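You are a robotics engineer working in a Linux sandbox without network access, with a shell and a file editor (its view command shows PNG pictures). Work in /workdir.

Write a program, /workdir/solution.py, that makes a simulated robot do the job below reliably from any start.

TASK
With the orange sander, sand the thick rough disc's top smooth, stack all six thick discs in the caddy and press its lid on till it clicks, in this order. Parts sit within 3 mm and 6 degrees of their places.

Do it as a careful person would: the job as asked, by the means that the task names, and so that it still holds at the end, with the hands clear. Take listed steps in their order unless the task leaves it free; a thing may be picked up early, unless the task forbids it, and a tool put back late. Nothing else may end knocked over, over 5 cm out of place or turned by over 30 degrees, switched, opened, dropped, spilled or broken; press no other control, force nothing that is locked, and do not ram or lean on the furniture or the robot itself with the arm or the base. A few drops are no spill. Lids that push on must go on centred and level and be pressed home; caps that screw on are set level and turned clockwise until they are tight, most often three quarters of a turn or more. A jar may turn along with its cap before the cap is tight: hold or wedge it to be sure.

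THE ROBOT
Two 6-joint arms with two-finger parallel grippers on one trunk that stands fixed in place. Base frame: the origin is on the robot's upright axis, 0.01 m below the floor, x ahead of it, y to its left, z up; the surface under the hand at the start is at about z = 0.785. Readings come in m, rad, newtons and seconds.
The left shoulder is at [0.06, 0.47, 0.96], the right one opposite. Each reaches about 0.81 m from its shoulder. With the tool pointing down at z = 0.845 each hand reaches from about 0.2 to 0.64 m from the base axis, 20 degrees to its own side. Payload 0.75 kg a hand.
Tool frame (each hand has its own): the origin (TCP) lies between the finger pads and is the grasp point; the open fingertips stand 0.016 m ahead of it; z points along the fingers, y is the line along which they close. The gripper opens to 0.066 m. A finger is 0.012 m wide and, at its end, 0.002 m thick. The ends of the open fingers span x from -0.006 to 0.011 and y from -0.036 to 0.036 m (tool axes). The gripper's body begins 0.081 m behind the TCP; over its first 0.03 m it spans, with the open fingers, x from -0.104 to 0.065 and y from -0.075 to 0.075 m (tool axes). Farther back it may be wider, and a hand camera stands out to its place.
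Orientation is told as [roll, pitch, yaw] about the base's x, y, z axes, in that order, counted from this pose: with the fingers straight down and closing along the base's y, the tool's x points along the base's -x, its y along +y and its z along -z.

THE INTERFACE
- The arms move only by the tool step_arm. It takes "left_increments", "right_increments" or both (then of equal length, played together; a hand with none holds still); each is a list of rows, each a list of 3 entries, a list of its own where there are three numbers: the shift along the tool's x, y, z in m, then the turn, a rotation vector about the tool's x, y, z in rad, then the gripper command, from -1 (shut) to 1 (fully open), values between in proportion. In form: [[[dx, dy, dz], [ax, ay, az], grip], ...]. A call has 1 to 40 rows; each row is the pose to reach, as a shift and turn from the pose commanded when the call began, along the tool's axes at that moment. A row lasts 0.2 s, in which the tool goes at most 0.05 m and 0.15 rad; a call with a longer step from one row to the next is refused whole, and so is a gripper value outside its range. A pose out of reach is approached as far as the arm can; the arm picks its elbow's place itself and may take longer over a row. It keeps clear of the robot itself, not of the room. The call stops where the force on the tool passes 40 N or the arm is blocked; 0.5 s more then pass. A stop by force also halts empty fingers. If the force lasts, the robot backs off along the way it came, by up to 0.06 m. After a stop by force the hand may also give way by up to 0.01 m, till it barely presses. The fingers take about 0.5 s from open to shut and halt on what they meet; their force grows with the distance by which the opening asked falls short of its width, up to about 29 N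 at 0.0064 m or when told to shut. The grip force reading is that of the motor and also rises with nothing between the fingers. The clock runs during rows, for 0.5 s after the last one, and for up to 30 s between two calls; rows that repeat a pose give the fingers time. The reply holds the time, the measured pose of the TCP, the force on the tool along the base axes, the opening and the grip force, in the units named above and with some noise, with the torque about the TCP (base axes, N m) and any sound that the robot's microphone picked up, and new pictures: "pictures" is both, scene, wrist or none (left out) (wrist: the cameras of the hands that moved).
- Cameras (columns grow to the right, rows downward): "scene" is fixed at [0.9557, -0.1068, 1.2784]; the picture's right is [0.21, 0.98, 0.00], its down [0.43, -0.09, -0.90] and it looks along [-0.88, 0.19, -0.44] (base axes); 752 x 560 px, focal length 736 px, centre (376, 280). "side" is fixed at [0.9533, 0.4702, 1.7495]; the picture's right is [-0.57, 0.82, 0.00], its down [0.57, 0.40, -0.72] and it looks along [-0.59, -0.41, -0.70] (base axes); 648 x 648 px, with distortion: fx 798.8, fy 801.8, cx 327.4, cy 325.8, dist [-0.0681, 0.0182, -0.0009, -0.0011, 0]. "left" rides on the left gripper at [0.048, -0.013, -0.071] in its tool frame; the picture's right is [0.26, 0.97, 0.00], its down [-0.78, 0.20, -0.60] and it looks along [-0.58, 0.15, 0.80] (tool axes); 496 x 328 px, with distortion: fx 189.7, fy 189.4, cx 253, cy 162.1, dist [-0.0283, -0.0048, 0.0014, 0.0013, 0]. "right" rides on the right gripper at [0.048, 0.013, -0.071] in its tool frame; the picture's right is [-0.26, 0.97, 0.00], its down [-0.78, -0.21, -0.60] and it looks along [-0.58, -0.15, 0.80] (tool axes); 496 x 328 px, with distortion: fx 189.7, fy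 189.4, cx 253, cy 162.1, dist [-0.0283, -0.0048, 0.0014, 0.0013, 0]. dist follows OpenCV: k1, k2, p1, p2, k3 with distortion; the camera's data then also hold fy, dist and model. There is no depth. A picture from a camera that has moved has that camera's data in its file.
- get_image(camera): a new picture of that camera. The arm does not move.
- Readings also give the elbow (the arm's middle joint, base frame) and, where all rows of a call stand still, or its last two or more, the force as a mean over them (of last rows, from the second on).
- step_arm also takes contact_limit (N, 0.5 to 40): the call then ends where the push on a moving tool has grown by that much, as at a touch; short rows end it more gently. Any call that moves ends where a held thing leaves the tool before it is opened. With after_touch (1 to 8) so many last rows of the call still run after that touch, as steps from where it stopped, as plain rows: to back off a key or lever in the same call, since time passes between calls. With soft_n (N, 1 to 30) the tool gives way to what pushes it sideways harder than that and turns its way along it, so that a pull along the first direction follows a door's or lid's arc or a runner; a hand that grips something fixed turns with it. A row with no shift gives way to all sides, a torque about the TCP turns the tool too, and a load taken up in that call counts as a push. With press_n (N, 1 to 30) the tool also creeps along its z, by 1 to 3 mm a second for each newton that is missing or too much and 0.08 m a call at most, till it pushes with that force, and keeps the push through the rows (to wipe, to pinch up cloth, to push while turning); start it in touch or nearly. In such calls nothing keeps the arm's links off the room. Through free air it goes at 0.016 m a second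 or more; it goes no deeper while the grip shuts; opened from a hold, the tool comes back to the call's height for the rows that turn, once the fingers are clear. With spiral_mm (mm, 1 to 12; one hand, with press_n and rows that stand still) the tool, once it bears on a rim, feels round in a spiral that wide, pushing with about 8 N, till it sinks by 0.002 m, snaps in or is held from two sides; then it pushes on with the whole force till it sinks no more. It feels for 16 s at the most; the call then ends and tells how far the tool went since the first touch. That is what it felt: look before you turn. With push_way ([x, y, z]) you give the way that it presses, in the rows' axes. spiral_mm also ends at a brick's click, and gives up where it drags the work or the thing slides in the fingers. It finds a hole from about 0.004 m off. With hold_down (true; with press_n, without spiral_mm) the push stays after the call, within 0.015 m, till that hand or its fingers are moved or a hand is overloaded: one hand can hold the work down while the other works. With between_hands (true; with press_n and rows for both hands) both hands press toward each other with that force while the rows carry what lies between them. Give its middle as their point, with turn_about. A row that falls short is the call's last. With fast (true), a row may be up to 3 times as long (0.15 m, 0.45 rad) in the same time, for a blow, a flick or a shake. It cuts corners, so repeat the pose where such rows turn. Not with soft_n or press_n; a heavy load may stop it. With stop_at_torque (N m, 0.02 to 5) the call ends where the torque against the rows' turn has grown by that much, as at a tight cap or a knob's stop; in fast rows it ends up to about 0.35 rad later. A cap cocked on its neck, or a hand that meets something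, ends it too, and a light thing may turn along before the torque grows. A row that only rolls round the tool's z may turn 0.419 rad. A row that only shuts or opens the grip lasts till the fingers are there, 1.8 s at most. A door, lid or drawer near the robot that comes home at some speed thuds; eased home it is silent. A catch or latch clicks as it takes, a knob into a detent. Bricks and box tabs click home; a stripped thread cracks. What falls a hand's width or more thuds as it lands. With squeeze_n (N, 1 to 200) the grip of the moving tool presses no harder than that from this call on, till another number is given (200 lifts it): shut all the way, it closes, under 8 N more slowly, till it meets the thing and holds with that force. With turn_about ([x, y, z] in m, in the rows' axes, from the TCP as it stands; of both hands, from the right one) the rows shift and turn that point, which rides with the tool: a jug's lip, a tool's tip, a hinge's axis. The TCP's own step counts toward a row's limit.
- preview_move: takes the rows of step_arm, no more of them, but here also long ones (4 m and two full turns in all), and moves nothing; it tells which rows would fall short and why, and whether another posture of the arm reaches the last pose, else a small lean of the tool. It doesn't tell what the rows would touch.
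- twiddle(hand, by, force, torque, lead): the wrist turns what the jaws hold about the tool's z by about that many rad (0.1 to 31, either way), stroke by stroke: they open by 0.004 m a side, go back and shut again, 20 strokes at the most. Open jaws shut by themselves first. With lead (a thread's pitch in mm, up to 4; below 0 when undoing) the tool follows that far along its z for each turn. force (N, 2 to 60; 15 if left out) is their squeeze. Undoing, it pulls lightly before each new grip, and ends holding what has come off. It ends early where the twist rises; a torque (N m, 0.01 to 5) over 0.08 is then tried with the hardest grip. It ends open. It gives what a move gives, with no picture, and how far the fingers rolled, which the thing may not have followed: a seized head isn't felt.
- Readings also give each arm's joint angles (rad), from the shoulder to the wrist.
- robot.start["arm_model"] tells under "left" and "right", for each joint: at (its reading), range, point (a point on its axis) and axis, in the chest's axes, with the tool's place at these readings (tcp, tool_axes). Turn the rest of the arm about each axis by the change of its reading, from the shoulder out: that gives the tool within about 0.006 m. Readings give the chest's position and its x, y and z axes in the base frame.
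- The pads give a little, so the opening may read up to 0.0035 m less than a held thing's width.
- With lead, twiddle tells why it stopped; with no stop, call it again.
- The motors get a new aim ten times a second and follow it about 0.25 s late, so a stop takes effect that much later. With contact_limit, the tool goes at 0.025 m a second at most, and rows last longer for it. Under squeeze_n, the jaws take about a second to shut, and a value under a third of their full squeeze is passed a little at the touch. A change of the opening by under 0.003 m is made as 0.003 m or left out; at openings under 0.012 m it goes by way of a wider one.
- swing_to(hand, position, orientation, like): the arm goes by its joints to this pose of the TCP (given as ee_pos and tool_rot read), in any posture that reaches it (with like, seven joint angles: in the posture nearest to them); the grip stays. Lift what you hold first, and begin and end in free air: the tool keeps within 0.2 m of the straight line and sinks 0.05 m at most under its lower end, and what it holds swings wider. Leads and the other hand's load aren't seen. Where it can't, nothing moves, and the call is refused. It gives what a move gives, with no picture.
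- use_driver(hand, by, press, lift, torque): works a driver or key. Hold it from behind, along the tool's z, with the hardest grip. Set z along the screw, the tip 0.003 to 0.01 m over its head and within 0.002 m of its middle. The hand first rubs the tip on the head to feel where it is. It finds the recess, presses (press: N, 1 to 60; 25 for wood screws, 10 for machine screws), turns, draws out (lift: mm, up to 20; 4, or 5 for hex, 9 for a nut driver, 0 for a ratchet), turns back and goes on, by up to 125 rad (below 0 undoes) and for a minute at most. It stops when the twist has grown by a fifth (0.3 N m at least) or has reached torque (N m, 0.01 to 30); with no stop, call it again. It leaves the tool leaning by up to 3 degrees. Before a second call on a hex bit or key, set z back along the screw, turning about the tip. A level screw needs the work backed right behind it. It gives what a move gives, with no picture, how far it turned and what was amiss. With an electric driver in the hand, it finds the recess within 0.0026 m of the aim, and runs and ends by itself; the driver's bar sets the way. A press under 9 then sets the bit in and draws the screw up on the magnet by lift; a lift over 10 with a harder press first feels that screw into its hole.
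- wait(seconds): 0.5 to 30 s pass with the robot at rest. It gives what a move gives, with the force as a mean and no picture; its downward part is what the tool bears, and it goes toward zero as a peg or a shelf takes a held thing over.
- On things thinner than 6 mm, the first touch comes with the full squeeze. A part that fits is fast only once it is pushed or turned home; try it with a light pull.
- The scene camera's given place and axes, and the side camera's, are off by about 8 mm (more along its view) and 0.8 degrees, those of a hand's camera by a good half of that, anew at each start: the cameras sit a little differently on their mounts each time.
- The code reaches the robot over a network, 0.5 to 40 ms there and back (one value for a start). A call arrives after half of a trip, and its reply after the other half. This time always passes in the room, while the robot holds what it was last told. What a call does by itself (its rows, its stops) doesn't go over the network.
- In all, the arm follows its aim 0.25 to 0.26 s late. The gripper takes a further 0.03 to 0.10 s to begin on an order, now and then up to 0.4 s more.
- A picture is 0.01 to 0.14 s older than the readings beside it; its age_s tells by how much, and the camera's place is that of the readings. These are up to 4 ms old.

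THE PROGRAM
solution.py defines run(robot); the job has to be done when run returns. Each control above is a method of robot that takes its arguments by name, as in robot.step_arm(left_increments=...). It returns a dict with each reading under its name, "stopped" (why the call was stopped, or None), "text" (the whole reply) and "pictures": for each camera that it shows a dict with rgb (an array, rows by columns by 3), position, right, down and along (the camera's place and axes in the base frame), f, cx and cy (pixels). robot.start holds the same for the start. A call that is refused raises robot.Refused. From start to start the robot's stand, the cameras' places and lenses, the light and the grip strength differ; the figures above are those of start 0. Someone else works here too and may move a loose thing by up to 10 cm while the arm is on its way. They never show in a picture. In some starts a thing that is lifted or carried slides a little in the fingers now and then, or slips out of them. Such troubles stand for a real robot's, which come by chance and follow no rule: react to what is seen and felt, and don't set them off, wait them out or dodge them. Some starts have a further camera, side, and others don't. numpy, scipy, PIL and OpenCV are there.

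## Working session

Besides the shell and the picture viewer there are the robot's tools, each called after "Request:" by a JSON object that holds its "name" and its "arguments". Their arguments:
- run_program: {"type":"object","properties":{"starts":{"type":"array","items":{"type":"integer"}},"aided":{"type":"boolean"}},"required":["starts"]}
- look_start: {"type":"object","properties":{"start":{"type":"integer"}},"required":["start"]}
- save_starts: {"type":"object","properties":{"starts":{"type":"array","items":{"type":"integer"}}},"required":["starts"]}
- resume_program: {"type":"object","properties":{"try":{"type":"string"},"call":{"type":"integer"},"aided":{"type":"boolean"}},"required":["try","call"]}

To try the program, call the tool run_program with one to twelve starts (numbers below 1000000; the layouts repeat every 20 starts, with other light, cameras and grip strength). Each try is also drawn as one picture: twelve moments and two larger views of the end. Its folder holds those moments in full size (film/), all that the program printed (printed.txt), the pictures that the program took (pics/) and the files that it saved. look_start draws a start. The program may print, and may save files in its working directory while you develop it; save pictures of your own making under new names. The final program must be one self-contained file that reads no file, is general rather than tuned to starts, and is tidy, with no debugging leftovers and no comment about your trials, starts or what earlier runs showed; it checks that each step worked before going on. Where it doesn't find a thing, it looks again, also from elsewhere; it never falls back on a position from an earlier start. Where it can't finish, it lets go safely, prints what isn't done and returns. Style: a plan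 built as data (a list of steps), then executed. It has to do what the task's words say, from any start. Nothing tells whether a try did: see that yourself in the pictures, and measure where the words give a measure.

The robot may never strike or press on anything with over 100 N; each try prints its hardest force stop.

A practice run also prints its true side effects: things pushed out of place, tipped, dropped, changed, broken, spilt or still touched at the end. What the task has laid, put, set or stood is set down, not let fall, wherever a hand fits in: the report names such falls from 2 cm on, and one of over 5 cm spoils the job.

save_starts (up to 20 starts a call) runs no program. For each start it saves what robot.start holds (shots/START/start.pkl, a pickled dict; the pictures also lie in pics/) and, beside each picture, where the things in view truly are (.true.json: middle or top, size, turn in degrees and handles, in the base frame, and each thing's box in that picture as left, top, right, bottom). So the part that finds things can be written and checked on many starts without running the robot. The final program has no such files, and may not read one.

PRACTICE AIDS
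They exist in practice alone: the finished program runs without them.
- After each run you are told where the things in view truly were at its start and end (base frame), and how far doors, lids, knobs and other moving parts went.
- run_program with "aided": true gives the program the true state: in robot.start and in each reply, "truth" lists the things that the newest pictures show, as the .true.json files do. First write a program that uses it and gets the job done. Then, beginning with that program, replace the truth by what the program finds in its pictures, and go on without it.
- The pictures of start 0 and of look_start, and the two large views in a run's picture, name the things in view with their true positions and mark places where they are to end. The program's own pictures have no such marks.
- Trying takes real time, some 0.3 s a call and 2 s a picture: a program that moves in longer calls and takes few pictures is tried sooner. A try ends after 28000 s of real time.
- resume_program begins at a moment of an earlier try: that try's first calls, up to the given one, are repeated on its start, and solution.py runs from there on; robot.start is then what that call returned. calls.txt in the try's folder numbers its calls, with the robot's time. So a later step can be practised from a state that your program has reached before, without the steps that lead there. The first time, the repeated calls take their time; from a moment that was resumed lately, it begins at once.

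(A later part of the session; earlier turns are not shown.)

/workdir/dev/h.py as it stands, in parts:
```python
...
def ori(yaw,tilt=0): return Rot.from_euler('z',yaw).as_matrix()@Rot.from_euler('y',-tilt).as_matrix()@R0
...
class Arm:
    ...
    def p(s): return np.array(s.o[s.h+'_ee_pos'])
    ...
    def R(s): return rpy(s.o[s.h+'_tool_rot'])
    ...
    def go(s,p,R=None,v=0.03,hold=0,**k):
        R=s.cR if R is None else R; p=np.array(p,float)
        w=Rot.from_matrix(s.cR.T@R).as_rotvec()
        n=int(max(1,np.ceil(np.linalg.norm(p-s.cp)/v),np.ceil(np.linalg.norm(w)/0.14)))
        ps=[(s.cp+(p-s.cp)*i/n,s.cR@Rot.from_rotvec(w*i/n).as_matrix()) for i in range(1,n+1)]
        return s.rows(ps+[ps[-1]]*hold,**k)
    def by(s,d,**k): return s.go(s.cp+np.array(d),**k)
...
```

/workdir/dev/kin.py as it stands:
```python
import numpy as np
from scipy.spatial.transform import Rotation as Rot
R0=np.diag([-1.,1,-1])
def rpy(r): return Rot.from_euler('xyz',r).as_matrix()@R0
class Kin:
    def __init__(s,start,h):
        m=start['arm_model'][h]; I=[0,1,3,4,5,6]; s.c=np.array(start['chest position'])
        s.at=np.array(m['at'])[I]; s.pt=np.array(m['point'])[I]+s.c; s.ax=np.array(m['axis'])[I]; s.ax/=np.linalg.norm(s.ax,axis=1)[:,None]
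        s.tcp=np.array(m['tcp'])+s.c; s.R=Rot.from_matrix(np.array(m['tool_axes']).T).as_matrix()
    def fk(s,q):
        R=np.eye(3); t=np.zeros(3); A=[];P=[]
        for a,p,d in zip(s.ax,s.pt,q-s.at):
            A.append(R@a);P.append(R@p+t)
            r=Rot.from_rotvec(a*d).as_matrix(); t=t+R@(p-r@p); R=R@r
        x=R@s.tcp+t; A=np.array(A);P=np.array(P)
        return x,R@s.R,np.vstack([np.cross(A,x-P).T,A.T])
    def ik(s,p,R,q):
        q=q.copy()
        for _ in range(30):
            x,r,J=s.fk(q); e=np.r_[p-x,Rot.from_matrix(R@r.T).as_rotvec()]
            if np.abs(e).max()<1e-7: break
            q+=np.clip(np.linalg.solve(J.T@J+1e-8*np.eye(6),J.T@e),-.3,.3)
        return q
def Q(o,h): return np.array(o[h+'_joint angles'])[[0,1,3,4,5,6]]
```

```bash
cd /workdir; cat > /tmp/a.py <<'E'
import sys,pickle,glob; sys.path.insert(0,'dev')
from kin import *
np.set_printoptions(suppress=True,linewidth=200,precision=1,floatmode='fixed')
D=pickle.load(open('runs/003_start0/log.pkl','rb'))
h='right'
K=Kin(D['start'],h); pq=None
for l in D['log']:
        if l['h']!=h: continue
        o=l['o']; q=Q(o,h); qc=K.ik(l['cp'],l['cR'],q); p=np.array(o[h+'_ee_pos']); x,R,J=K.fk(q)
        if pq is not None and l['tag'][:5] not in('j0.33','j0.42'): print(l['tag'],'e',(qc-q)*1000,'dq',(q-pq)*1000,'fk-p',(x-p)*1000,'p-cp',(p-l['cp'])*1000,round(o['time']-pt,1))
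        pq=q;pt=o['time']
E
python3 /tmp/a.py; head -c 1200 runs/003_start0/calls.txt
```

```text
cfg e [  8.3  -3.1  11.2  -0.5 -12.8  12.1] dq [ 331.0   85.0  166.0    0.0 -276.0  353.0] fk-p [ 0.4 -0.1 -0.0] p-cp [ 2.2 -0.9  2.1] 1.6
cfg e [  2.1   4.8 -27.5   6.5  10.0   1.9] dq [  42.0  285.0 -311.0   35.0  124.0   45.0] fk-p [ 0.3 -0.6 -0.4] p-cp [-2.4 -5.4 -5.4] 1.1
cfg e [  1.9   3.9 -31.0   4.5  13.4   3.7] dq [  41.0  279.0 -373.0   39.0  192.0   38.0] fk-p [-0.3  0.2  0.5] p-cp [-1.3 -5.3 -7.7] 1.2
j0.50 -0.040 e [ -3.1 -43.1 -17.0  -0.5  -7.6  -2.3] dq [-35.0   7.0 -54.0 -35.0 -19.0 -34.0] fk-p [ 0.5 -0.3 -0.2] p-cp [ -5.2  -2.6 -27.5] 1.2
j0.50 +0.070 e [ 2.9 -6.1  4.0  1.5  1.4  1.7] dq [64.0 33.0 49.0 68.0 61.0 66.0] fk-p [ 0.0 -0.6 -0.4] p-cp [ 2.0  0.4 -1.5] 1.5
j0.50 +0.005 e [ 2.9 -8.1  9.0  3.5 -0.6  4.7] dq [5.0 7.0 0.0 3.0 7.0 2.0] fk-p [ 0.2 -0.3 -0.3] p-cp [ 2.6  0.5 -1.1] 0.7
j0.50 +0.005 e [ 1.9 -3.1 -3.0  6.5  4.4  6.7] dq [ 6.0  0.0 17.0  2.0  0.0  3.0] fk-p [-0.3 -0.2 -0.5] p-cp [ 2.0 -1.2 -1.9] 0.8
j0.50 +0.005 e [ 1.9 -7.1 -0.0  4.5  6.4  4.7] dq [5.0 9.0 2.0 7.0 3.0 7.0] fk-p [ 0.3 -0.3 -0.6] p-cp [ 1.7 -0.1 -3.0] 0.9
j0.50 -0.075 e [ -1.1 -43.1 -19.0  -6.5  -4.6  -6.3] dq [-72.0 -39.0 -56.0 -64.0 -64.0 -64.0] fk-p [-0.1 -0.5  0.1] p-cp [ -4.9  -2.7 -28.1] 1.6
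j0.50 -0.005 e [ -3.1 -48.1  -7.0  -4.5  -7.6  -0.3] dq [ -3.0   0.0 -17.0  -7.0  -2.0 -11.0] fk-p [-0.2  0.1  0.1] p-cp [ -3.8  -0.9 -27.1] 0.7
j0.50 -0.005 e [ -3.1 -46.1 -12.0  -0.5  -7.6  -5.3] dq [-5.0 -7.0  0.0 -9.0 -5.0  0.0] fk-p [-0.1 -0.2  0.1] p-cp [ -3.9  -1.8 -27.8] 0.8
j0.50 -0.005 e [ -2.1 -44.1 -13.0  -3.5  -1.6  -5.3] dq [ -6.0  -7.0  -4.0  -2.0 -11.0  -5.0] fk-p [ 0.3  0.1 -0.2] p-cp [ -3.5  -1.2 -26.9] 0.7
cfg e [  1.9  12.8 -47.0   2.5  20.4   6.4] dq [  41.0  370.0 -612.0   39.0  332.0   33.0] fk-p [-0.2 -0.4  0.3] p-cp [-0.5 -2.9 -6.9] 1.2
j0.57 -0.040 e [  0.9 -52.2   2.0  -3.5  -8.6  -0.6] dq [-39.0  25.0 -89.0 -34.0 -11.0 -33.0] fk-p [ 0.5 -0.6 -0.4] p-cp [ -1.4  -0.2 -29.5] 1.1
j0.57 +0.070 e [  0.9  -3.2 -13.0   1.5  10.4   1.4] dq [70.0 21.0 85.0 65.0 51.0 68.0] fk-p [ 0.1 -0.2 -0.3] p-cp [ 0.4 -0.5 -5.3] 1.6
j0.57 +0.005 e [  0.9 -10.2  -6.0   3.5   1.4   1.4] dq [ 5.0 12.0 -2.0  3.0 14.0  5.0] fk-p [ 0.0 -0.3 -0.4] p-cp [ 0.2 -1.4 -6.9] 0.8
j0.57 +0.005 e [  1.9 -10.2  -1.0   2.5   1.4   2.4] dq [4.0 5.0 0.0 6.0 5.0 4.0] fk-p [-0.1  0.3  0.2] p-cp [ 1.1 -1.6 -6.1] 0.7
j0.57 +0.005 e [ 3.9 -7.2  0.0  2.5  4.4  2.4] dq [3.0 2.0 4.0 5.0 2.0 5.0] fk-p [ 0.6 -0.7 -0.0] p-cp [ 1.9 -0.4 -4.1] 0.8
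j0.57 -0.075 e [ -3.1 -57.2   5.0  -0.5 -16.6  -0.6] dq [-68.0 -25.0 -80.0 -72.0 -54.0 -72.0] fk-p [-0.3 -0.5  0.0] p-cp [ -3.1  -0.5 -31.8] 1.5
j0.57 -0.005 e [ -1.1 -38.2 -22.0  -4.5   8.4  -0.6] dq [ -7.0 -24.0  22.0  -1.0 -30.0  -5.0] fk-p [ 0.2 -0.2 -0.1] p-cp [ -2.3   0.1 -28.8] 0.9
j0.57 -0.005 e [  0.9 -48.2 -10.0  -3.5  -1.6   1.4] dq [ -7.0   5.0 -17.0  -6.0   5.0  -7.0] fk-p [-0.0 -0.5 -0.9] p-cp [ -1.1  -0.6 -30.3] 1.1
j0.57 -0.005 e [ -1.1 -34.2 -30.0  -3.5  12.4  -0.6] dq [ -3.0 -19.0  15.0  -5.0 -19.0  -3.0] fk-p [-0.2 -0.1  0.1] p-cp [ -1.6   0.1 -29.3] 0.9
survey e [ -0.7 -43.4  -0.7   4.5   1.3  -3.9] dq [  24.0 -457.0  817.0   37.0 -234.0   28.0] fk-p [ 0.1 -0.1 -0.4] p-cp [  0.5  -0.1 -20.2] 1.3
over e [ 1.5 -1.7 -2.0  2.3 -6.2  1.2] dq [  23.0   50.0   23.0   33.0 -146.0   12.0] fk-p [ 0.3 -0.3  0.1] p-cp [-0.5 -1.9 -1.6] 1.0
pt e [-0.5 -0.5 -6.4  1.6  1.0 -2.8] dq [   2.0   46.0   78.0    2.0 -128.0    0.0] fk-p [-0.2  0.2 -0.5] p-cp [-0.9 -1.7 -1.6] 1.1
grip e [-0.5 -0.5 -8.4  0.6  1.0 -2.8] dq [0.0 0.0 2.0 1.0 0.0 0.0] fk-p [-0.2  0.1 -0.6] p-cp [-1.4 -1.9 -2.1] 1.4
grip e [-0.5 -0.5 -8.4 -1.4  1.0 -2.8] dq [0.0 0.0 0.0 2.0 0.0 0.0] fk-p [-0.4  0.1 -0.2] p-cp [-1.5 -1.7 -2.5] 1.4
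grip e [-0.5 -0.5 -8.4 -3.4  1.0 -2.8] dq [0.0 0.0 0.0 2.0 0.0 0.0] fk-p [-0.4  0.1 -0.0] p-cp [-1.8 -1.5 -2.6] 1.3
grip e [ -0.5  -0.5 -10.4  -1.4   6.0  -2.8] dq [ 0.0  0.0  2.0 -2.0 -5.0  0.0] fk-p [-0.2  0.6 -0.1] p-cp [-1.4 -1.9 -3.1] 1.3
up e [ -0.5 -40.0 -26.0  -0.8  17.0  -3.3] dq [  0.0 -12.0 -68.0  -2.0 124.0   5.0] fk-p [-0.5 -0.1  0.1] p-cp [ -3.3  -4.1 -27.3] 1.0
over e [ -1.5 -39.6   5.3   1.6  -7.3  -0.3] dq [  -9.0 -283.0  426.0    0.0 -150.0  -19.0] fk-p [-0.2 -0.4 -0.8] p-cp [ -1.0  -0.5 -13.7] 1.4
pt e [-1.5 -1.4  3.2  3.2 -9.4  0.3] dq [  0.0   3.0  49.0   0.0 -86.0  -4.0] fk-p [ 0.1 -0.1 -0.4] p-cp [-0.7 -0.5  0.6] 0.9
up e [  0.5 -39.0 -17.7   1.4   8.0   5.2] dq [ -2.0 -10.0 -35.0   0.0  86.0  -1.0] fk-p [ 0.4 -0.6 -0.8] p-cp [ -3.6  -4.1 -19.7] 0.9
over e [  2.0   1.2 -31.1  -2.8  10.9   6.3] dq [ 162.0  361.0 -609.0   -5.0  214.0  171.0] fk-p [ 0.0 -0.3 -0.5] p-cp [-2.4 -4.9 -8.2] 1.6
pt e [ 2.0 -5.5 -1.9 -0.0 -3.6  3.3] dq [   0.0   46.0   52.0   -2.0 -106.0    0.0] fk-p [ 0.4 -0.5 -0.1] p-cp [-0.4 -1.5 -3.3] 1.1
up e [  2.0 -48.1 -19.3  -0.9   9.4   6.6] dq [  0.0   0.0 -75.0   0.0 122.0   0.0] fk-p [ 0.5 -0.2  0.0] p-cp [ -2.4  -4.8 -30.8] 1.0
over e [ -4.4 -41.8   6.0   5.9  -4.2  -2.9] dq [-371.0 -236.0  394.0  184.0 -288.0 -452.0] fk-p [0.2 0.5 0.2] p-cp [ -1.8  -0.4 -18.6] 1.8
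pt e [-0.4 -1.5 -2.3  3.6  0.7  1.1] dq [  -4.0   33.0   86.0   24.0 -152.0  -44.0] fk-p [ 0.6 -0.4 -0.0] p-cp [-1.0 -0.5 -1.5] 1.1
up e [  2.6 -40.3 -22.9  -3.8  15.0  11.6] dq [ -3.0 -40.0 -66.0 -16.0 147.0  33.0] fk-p [-0.1 -0.3  0.1] p-cp [ -3.7  -3.9 -25.8] 1.0
over e [  5.2   3.0 -32.4  -2.3  12.4   9.1] dq [ 118.0  152.0 -295.0  -33.0   87.0  152.0] fk-p [ 0.4 -0.7 -0.7] p-cp [-2.6 -5.2 -7.8] 1.1
pt e [ 3.2  3.9 -7.7  2.5 -2.6 -0.1] dq [   2.0   57.0   62.0    9.0 -127.0  -21.0] fk-p [ 0.3 -0.1  0.3] p-cp [-0.5 -3.0 -0.8] 1.1
up e [  3.2 -41.0 -26.5  -2.3  14.3   8.9] dq [  0.0 -17.0 -78.0 -10.0 139.0  24.0] fk-p [ 0.5 -0.4 -0.9] p-cp [ -3.6  -4.9 -29.1] 1.0
home e [ -6.0 -25.7  -2.0  -2.7  10.8  -3.3] dq [-232.0 -698.0  569.0 -180.0  274.0 -176.0] fk-p [-0.1 -0.0 -0.1] p-cp [ 1.6  3.9 -8.8] 2.5
1 2.2 s swing_to
2 4.2 s swing_to
3 4.9 s step_arm
4 6.5 s step_arm
5 7.6 s step_arm
6 9.2 s step_arm
7 9.9 s step_arm
8 10.7 s step_arm
9 11.4 s step_arm
10 13.0 s step_arm
11 13.7 s step_arm
12 14.4 s step_arm
13 15.2 s step_arm
14 16.3 s step_arm
15 17.5 s step_arm
16 19.0 s step_arm
17 19.8 s step_arm
18 20.5 s step_arm
19 21.3 s step_arm
20 23.0 s step_arm
21 23.9 s step_arm
22 24.6 s step_arm
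23 25.5 s step_arm
24 26.7 s step_arm
25 27.9 s step_arm
26 29.4 s step_arm
27 30.1 s step_arm
28 30.9 s step_arm
29 31.8 s step_arm
30 33.4 s step_arm
31 34.1 s step_arm
32 34.9 s step_arm
33 35.6 s step_arm
34 36.8 s step_arm
35 37.9 s step_arm
36 39.5 s step_arm
37 40.3 s step_arm
38 41.0 s step_arm
39 41.8 s step_arm
40 43.3 s step_arm
41 44.2 s step_arm
42 45.3 s step_arm
43 46.2 s step_arm
44 47.5 s step_arm
45 48.5 s step_arm
46 49.6 s step_arm
47 51.0 s step_arm
48 52.4 s step_arm
49 53.7 s step_arm
50 55.0 s step_arm
51 56.0 s step_arm
52 57.4 s step_arm
53 58.3 s step_arm
54 59.2 s step_arm
55 60.8 s step_arm
56 61.9 s step_arm
57 62.9 s step_arm
58 64.7 s step_arm
59 65.8 s step_arm
60 66.8 s step_arm
61 67.9 s step_arm
62 69.0 s step_arm
63 70.0 s step_arm
64 72.5 s step_arm
```

```bash
cd /workdir; cat > dev/e3.py <<'E'
def exp(robot):
    robot.swing_to(hand='right',position=[0.33,-0.3,1.03],orientation=[0,0,np.pi/2])
    h='left'; p=np.array([0.06+0.53*0.62,0.47-0.53*0.785,0.97])
    robot.swing_to(hand=h,position=p.tolist(),orientation=[0,0,-np.pi/2])
    A=Arm(robot,h); A.cp=p.copy(); A.cR=ori(-np.pi/2)
    for i in range(3): A.by([0,0,0],tag='zero')
    for i in range(8): A.by([0,0,-0.00005],tag='tiny')
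    for name,k in (('a',{}),('b',{}),('hold',dict(hold=2)),('cl',dict(contact_limit=30))):
        A.go(p+[0,0,0.08],tag='up'); A.go(p,v=0.01,hold=3,tag='top')
        for i in range(14): A.by([0,0,-0.003],tag=name,**k)
    for i in range(14): A.by([0.000785/2,0.00062/2,0],tag='tan')
    for i in range(14): A.by([-0.00062/2,0.000785/2,0],tag='rad')
E
cat dev/kin.py dev/h.py dev/e3.py > solution.py; sed -i 's/^        print(len(LOG).*$//' solution.py
```

```text
(no output)
```

Request:
{"name": "run_program", "arguments": {"starts": [0], "aided": true}}

```text
start 0: the program ran to its end; ended at 98 s after 105 calls; force stops 0; side effects: none; picture: runs/004_start0/film.png
truly, at the start (base frame, m): orange sander middle [0.307, -0.151, 0.818], turned -92.0 degrees; thick rough disc middle [0.312, -0.011, 0.818], turned -92.0 degrees; thick sanded disc middle [0.418, 0.181, 0.814], turned -92.0 degrees; thick sanded disc middle [0.415, 0.101, 0.814], turned -55.0 degrees; thick sanded disc middle [0.413, 0.021, 0.814], turned -18.0 degrees; thick sanded disc middle [0.41, -0.059, 0.814], turned 19.0 degrees; thick sanded disc middle [0.408, -0.139, 0.814], turned 56.0 degrees; caddy lid middle [0.319, 0.224, 0.816], turned -92.0 degrees; sanding board middle [0.355, 0.023, 0.802], turned -92.0 degrees; disc caddy middle [0.316, 0.129, 0.827], turned -92.0 degrees; wooden blank middle [0.501, -0.12, 0.786], turned -72.0 degrees; cordless drill middle [0.372, 0.372, 0.824], turned -92.0 degrees; drill direction switch middle [0.414, 0.378, 0.825], slid to 0.003 (shut -0.003, open 0.003); sanded wooden disc middle [0.505, 0.055, 0.79], turned -92.0 degrees; sanded wooden disc middle [0.524, 0.032, 0.791], turned -92.0 degrees; folded sandpaper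 middle [0.518, -0.169, 0.795], its own corners [[0.482, -0.149, 0.785], [0.484, -0.157, 0.816], [0.547, -0.145, 0.816], [0.545, -0.137, 0.785]], 53% lying open
truly, at the end (base frame, m): orange sander middle [0.307, -0.151, 0.818], turned -92.0 degrees; thick rough disc middle [0.312, -0.011, 0.818], turned -92.0 degrees; thick sanded disc middle [0.418, 0.181, 0.814], turned -92.0 degrees; thick sanded disc middle [0.415, 0.101, 0.814], turned -55.0 degrees; thick sanded disc middle [0.413, 0.021, 0.814], turned -18.0 degrees; thick sanded disc middle [0.41, -0.059, 0.814], turned 19.0 degrees; thick sanded disc middle [0.408, -0.139, 0.814], turned 56.0 degrees; caddy lid middle [0.319, 0.224, 0.816], turned -92.0 degrees; sanding board middle [0.355, 0.023, 0.802], turned -92.0 degrees; disc caddy middle [0.316, 0.129, 0.827], turned -92.0 degrees; sanded wooden disc middle [0.499, 0.072, 0.786], turned -92.0 degrees; sanded wooden disc middle [0.505, 0.055, 0.79], turned -92.0 degrees; sanded wooden disc middle [0.507, 0.086, 0.793], turned -92.0 degrees; sanded wooden disc middle [0.522, 0.077, 0.797], turned -91.0 degrees; sanded wooden disc middle [0.515, 0.104, 0.789], turned -92.0 degrees; sanded wooden disc middle [0.524, 0.032, 0.791], turned -92.0 degrees
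truly, parts that move: drill direction switch slides from -3 (shut) to 3 (open) mm: 3 at the start, 3 to 3 on the way, 3 at the end
```

```bash
cd /workdir; cat > /tmp/a.py <<'E'
import sys,pickle,glob,itertools; sys.path.insert(0,'dev')
from kin import *
np.set_printoptions(suppress=True,linewidth=200,precision=1,floatmode='fixed')
D=pickle.load(open('runs/004_start0/log.pkl','rb'))
h='left'
K=Kin(D['start'],h); M=np.array([[.62,-.785,0],[.785,.62,0],[0,0,1]])
for tag,g in itertools.groupby(D['log'],key=lambda l:l['tag']):
    g=list(g)
    if len(g)<2: continue
    e=np.array([M@(np.array(l['o'][h+'_ee_pos'])-l['cp'])*1000 for l in g]); eq=np.array([K.ik(l['cp'],l['cR'],Q(l['o'],h))-Q(l['o'],h) for l in g])*1000
    print(tag); print(e.T); print(np.round(eq.T[[0,1,2,4]]).astype(int)); print(np.diff([l['o']['time'] for l in g])*10)
E
python3 /tmp/a.py
```

```text
zero
[[-3.8 -3.8 -3.8]
 [ 1.5  1.5  1.5]
 [-8.2 -8.2 -8.2]]
[[  3   3   3]
 [ -7  -7  -7]
 [-15 -15 -15]
 [ -4  -4  -4]]
[7.0 8.0]
tiny
[[-3.8 -3.8 -3.8 -3.8 -3.8 -3.8 -3.8 -3.8]
 [ 1.5  1.5  1.5  1.5  1.5  1.5  1.5  1.5]
 [-8.1 -8.1 -8.1 -8.0 -8.0 -7.9 -7.9 -7.8]]
[[  3   3   3   3   3   3   3   3]
 [ -7  -7  -7  -7  -7  -7  -7  -7]
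 [-15 -15 -15 -15 -15 -14 -14 -14]
 [ -4  -4  -5  -5  -5  -5  -5  -6]]
[8.0 7.0 8.0 7.0 8.0 7.0 8.0]
a
[[ -1.1  -1.2  -1.2  -1.3  -0.7  -1.3  -1.1  -0.8  -0.8  -2.2  -1.6  -2.1  -1.2  -1.2]
 [  0.5   0.5   0.5   0.5   0.4   0.7   0.6   0.7   0.7   0.6   0.6   0.6   0.5   0.5]
 [-23.9 -23.5 -22.7 -23.4 -22.0 -23.6 -22.0 -20.9 -19.0 -21.9 -20.1 -20.2 -17.7 -17.7]]
[[  1   1   1   1   1   1   1   1   1   1   1   1   1   1]
 [-47 -47 -47 -47 -47 -46 -46 -45 -44 -43 -42 -41 -40 -39]
 [  2   2   5   2   7   0   6   8  13   0   6   3   8   6]
 [ -5  -6  -7  -5  -7  -3  -6  -6 -11  -4  -6  -5  -7  -5]]
[7.0 8.0 7.0 8.0 8.0 8.0 7.0 8.0 7.0 7.0 8.0 7.0 8.0]
b
[[ -0.5  -0.7  -1.2  -1.7  -1.7  -1.3  -1.0  -1.8  -2.0  -1.4  -1.2  -1.2  -1.5  -1.9]
 [  0.7   0.7   0.7   0.7   0.6   0.5   0.4   0.4   0.7   0.5   0.5   0.7   0.6   0.7]
 [-23.8 -23.4 -24.4 -24.9 -23.7 -22.8 -21.4 -22.2 -22.4 -20.2 -19.6 -19.1 -18.5 -18.3]]
[[  1   1   1   1   1   1   1   1   1   1   1   1   1   1]
 [-48 -48 -48 -47 -47 -46 -46 -45 -44 -43 -42 -41 -40 -39]
 [  3   6   3  -3   0   2   6   2   1   5   6   7   5   4]
 [ -3  -8  -5  -1  -3  -5  -8  -4  -4  -6  -4  -5  -5  -5]]
[8.0 7.0 8.0 7.0 8.0 7.0 7.0 8.0 7.0 8.0 7.0 8.0 7.0]
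hold
[[ -0.1  -0.3  -0.9  -0.5  -0.2  -0.4  -1.0  -1.2  -1.5  -1.6  -0.5  -1.6  -0.8  -0.3]
 [  0.6   0.5   0.7   0.4   0.7   0.7   0.8   0.4   0.6   0.6   0.5   0.8   0.7   0.5]
 [-24.3 -24.0 -24.5 -23.2 -21.9 -22.1 -23.4 -23.3 -23.0 -23.0 -20.0 -21.3 -19.3 -17.1]]
[[  1   1   1   1   1   1   1   1   1   1   1   1   1   1]
 [-52 -52 -48 -48 -48 -47 -47 -46 -45 -44 -43 -42 -41 -40]
 [  9  11   3   7  12  11   4   4   4   2  11   5   8  13]
 [ -7  -9  -5  -7  -9  -8  -4  -4  -4  -2  -6  -3  -5  -9]]
[11.0 12.0 11.0 11.0 12.0 11.0 12.0 11.0 12.0 11.0 12.0 11.0 12.0]
cl
[[ -0.4  -0.0  -0.6  -0.6  -0.9  -1.7  -0.6  -0.2  -0.7  -0.7  -0.5  -1.3  -1.2  -1.8]
 [  0.6   0.4   0.3   0.5   0.6   0.4   0.9   0.4   0.5   0.6   0.6   0.7   0.6   0.7]
 [-23.2 -22.4 -23.5 -23.2 -23.1 -24.3 -21.3 -20.6 -20.3 -20.3 -19.4 -19.8 -19.4 -19.3]]
[[  1   1   1   1   1   1   1   1   1   1   1   1   1   1]
 [-48 -48 -48 -48 -48 -47 -47 -46 -45 -44 -43 -42 -41 -40]
 [  7  11   7   7   7   2  11  11  13  11  13  10   7   6]
 [ -5  -8  -7  -7  -5  -5  -9  -8 -11  -8  -8  -8  -7  -5]]
[7.0 8.0 7.0 8.0 7.0 8.0 7.0 8.0 7.0 7.0 8.0 7.0 8.0]
tan
[[ -2.1  -2.1  -2.1  -1.9  -1.8  -1.9  -2.0  -2.0  -2.0  -2.3  -2.2  -2.1  -2.2  -2.2]
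 [  0.0  -0.5  -1.0  -1.5  -1.7  -2.1  -2.3  -1.9  -2.4  -1.8  -2.1  -2.0  -2.4  -2.7]
 [-20.2 -20.2 -20.2 -20.2 -20.2 -20.2 -20.2 -19.9 -19.9 -20.1 -20.1 -20.2 -20.6 -20.6]]
[[  1   0  -1  -2  -3  -4  -5  -4  -5  -4  -5  -4  -5  -5]
 [-40 -40 -40 -40 -40 -40 -39 -39 -39 -39 -39 -39 -39 -39]
 [  2   2   2   2   2   2   2   2   2   2   2   2   1   1]
 [ -4  -4  -4  -4  -4  -4  -4  -4  -4  -4  -4  -4  -2  -2]]
[8.0 7.0 8.0 7.0 8.0 7.0 8.0 7.0 8.0 7.0 7.0 8.0 7.0]
rad
[[ -1.7  -1.8  -2.6  -2.4  -2.7  -2.2  -1.7  -2.2  -2.6  -2.6  -2.7  -2.2  -2.6  -2.0]
 [ -2.7  -2.0  -1.7  -1.7  -1.7  -1.7  -1.7  -1.5  -1.7  -1.5  -1.3  -1.3  -1.2  -1.2]
 [-20.6 -21.5 -23.8 -24.2 -25.3 -25.3 -25.3 -25.4 -25.1 -25.1 -24.6 -24.6 -24.0 -24.8]]
[[ -5  -3  -3  -3  -3  -3  -3  -3  -3  -3  -3  -3  -3  -3]
 [-42 -44 -46 -48 -49 -52 -54 -52 -51 -49 -48 -51 -49 -51]
 [  5   5   2   3   1   5   9   6   3   1   1   3   2   4]
 [ -4  -6  -3  -4  -2  -4  -5  -4  -3  -3  -3  -4  -5  -5]]
[7.0 8.0 7.0 8.0 7.0 8.0 7.0 8.0 7.0 7.0 8.0 7.0 8.0]
```

```bash
cd /workdir; cat > /tmp/a.py <<'E'
import sys,pickle,glob,cv2,numpy as np
rows=[]
for st,k in ((0,2),(1,0),(6,3),(9,4)):
    D=pickle.load(open(f'runs/003_start{st}/log.pkl','rb'))
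    l=[l for l in D['log'] if l['tag']=='pt' and l['h']=='left'][k]
    im=l['o']['pictures']['left']['rgb'].astype('float32')
    g=cv2.GaussianBlur(im,(0,0),0.7)
    c=(g[...,0]-g[...,2])/(g[...,0]+g[...,2]+10)
    c2=(g[...,0]-g[...,1])/(g[...,0]+g[...,1]+10)
    f=lambda c:np.repeat(np.clip(c,0,255)[...,None],3,2)
    rows.append(np.hstack([im[...,::-1],f(80+c*400),f(80+c2*700)]))
cv2.imwrite('v/z.png',np.vstack(rows).astype('uint8'))
E
python3 /tmp/a.py
```

```text
(no output)
```

View /workdir/v/z.png

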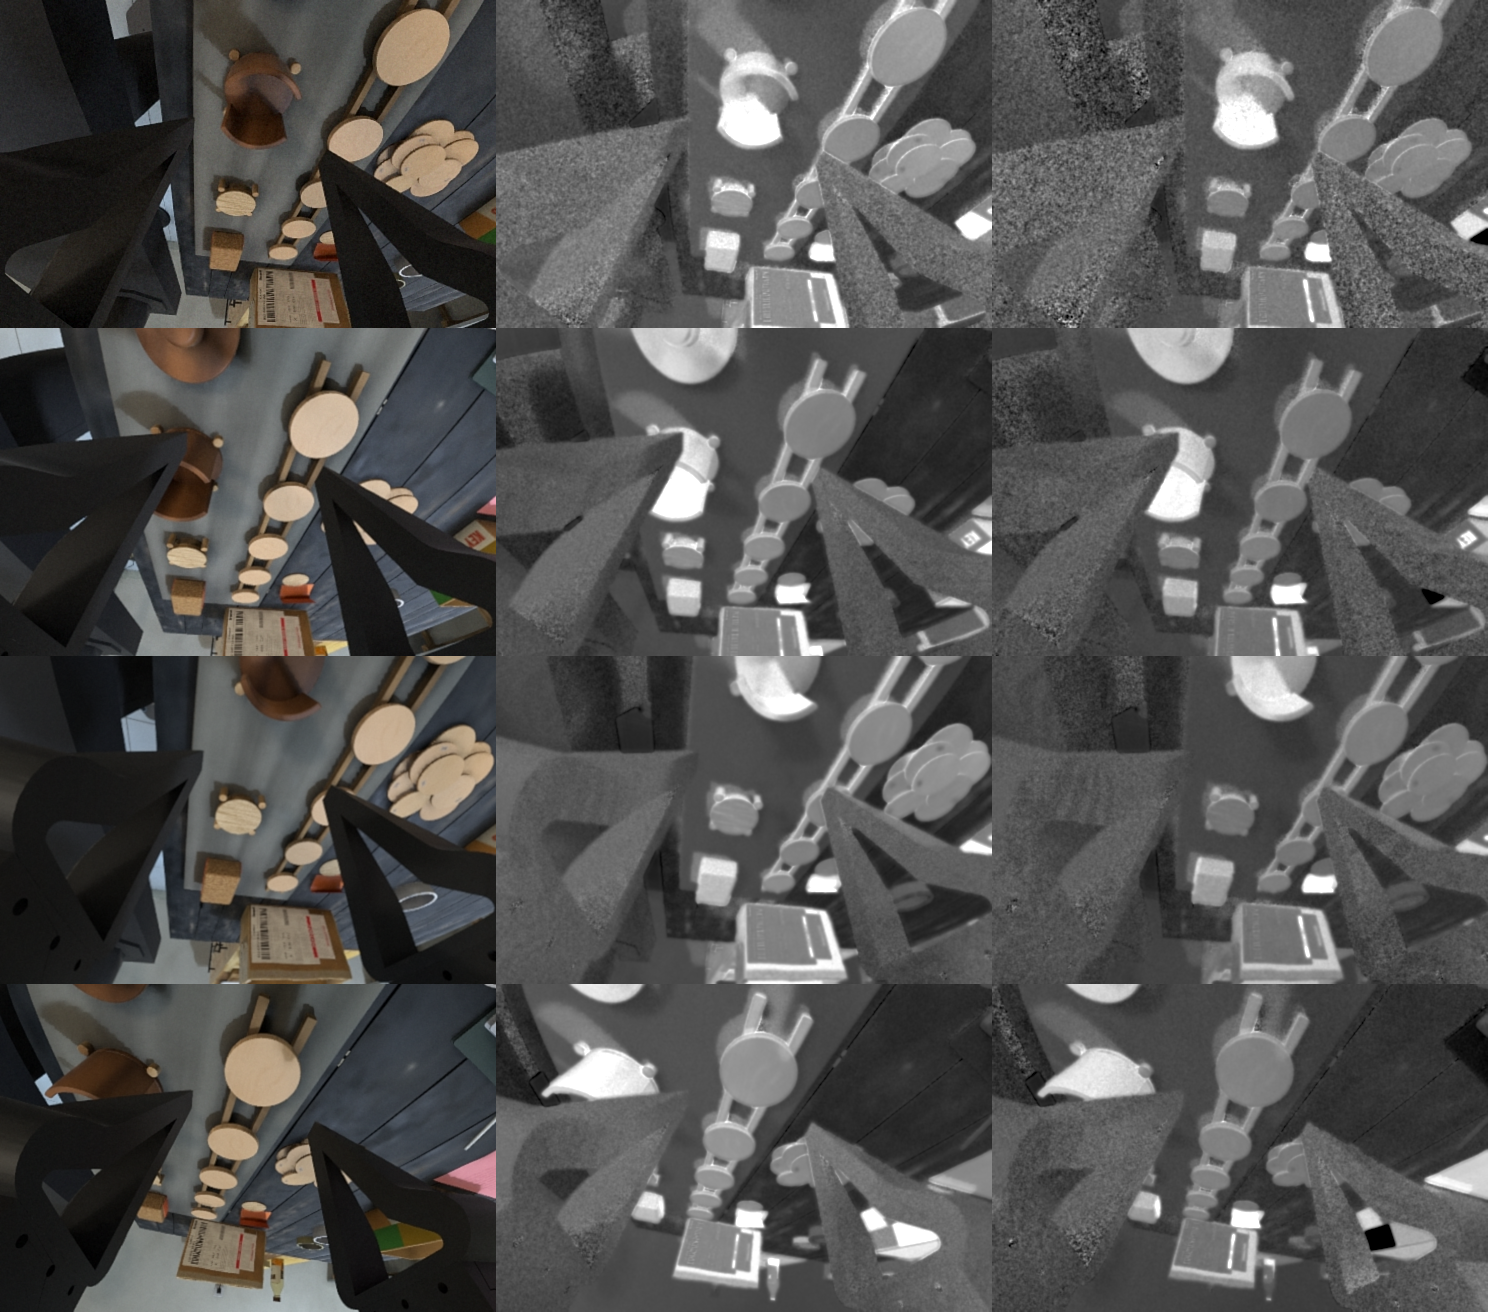

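```bash
cd /workdir; cat > /tmp/a.py <<'E'
import sys,pickle,glob,cv2,numpy as np
sys.path.insert(0,'dev')
from kin import *
np.set_printoptions(suppress=True,linewidth=200,precision=4)
rows=[]
for st,h in ((1,'left'),(9,'right')):
    D=pickle.load(open(f'runs/003_start{st}/log.pkl','rb'))
    ls=[l for l in D['log'] if l['tag']=='grip' and l['h']==h]
    r=[]
    for l in (ls[3],ls[1]):
        o=l['o'];P=o['pictures'][h]; R=rpy(o[h+'_tool_rot']); C=R.T@np.array([P['right'],P['down'],P['along']]).T; c=R.T@(P['position']-o[h+'_ee_pos'])
        im=cv2.resize(P['rgb'][70:250,130:380,::-1],None,fx=3.6,fy=3.6,interpolation=cv2.INTER_CUBIC); im=(255*(im/255.)**0.55).astype('uint8')
        w=o[h+'_opening']/2
        for s in (1,-1):
          for x in (-.006,.006):
            uv=cv2.projectPoints((C.T@(np.array([x,s*w,.016])-c))[None],np.zeros(3),np.zeros(3),np.array([[P['f'],0,P['cx']],[0,P['fy'],P['cy']],[0,0,1]]),P['dist'])[0].ravel()
            cv2.circle(im,tuple(((uv-[130,70])*3.6).astype(int).tolist()),3,(0,0,255) if x>0 else (0,255,0),-1)
        r.append(im)
    print(c,C)
    rows.append(np.hstack(r))
cv2.imwrite('v/z.png',np.vstack(rows).astype('uint8'))
E
python3 /tmp/a.py
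```

```text
[ 0.0471 -0.0128 -0.0698] [[ 0.2562 -0.7756 -0.577 ]
 [ 0.9666  0.2055  0.1528]
 [ 0.0001 -0.5969  0.8023]]
[ 0.0475  0.0142 -0.0696] [[-0.2553 -0.7756 -0.5772]
 [ 0.9668 -0.2047 -0.1525]
 [ 0.0001 -0.5971  0.8021]]
```

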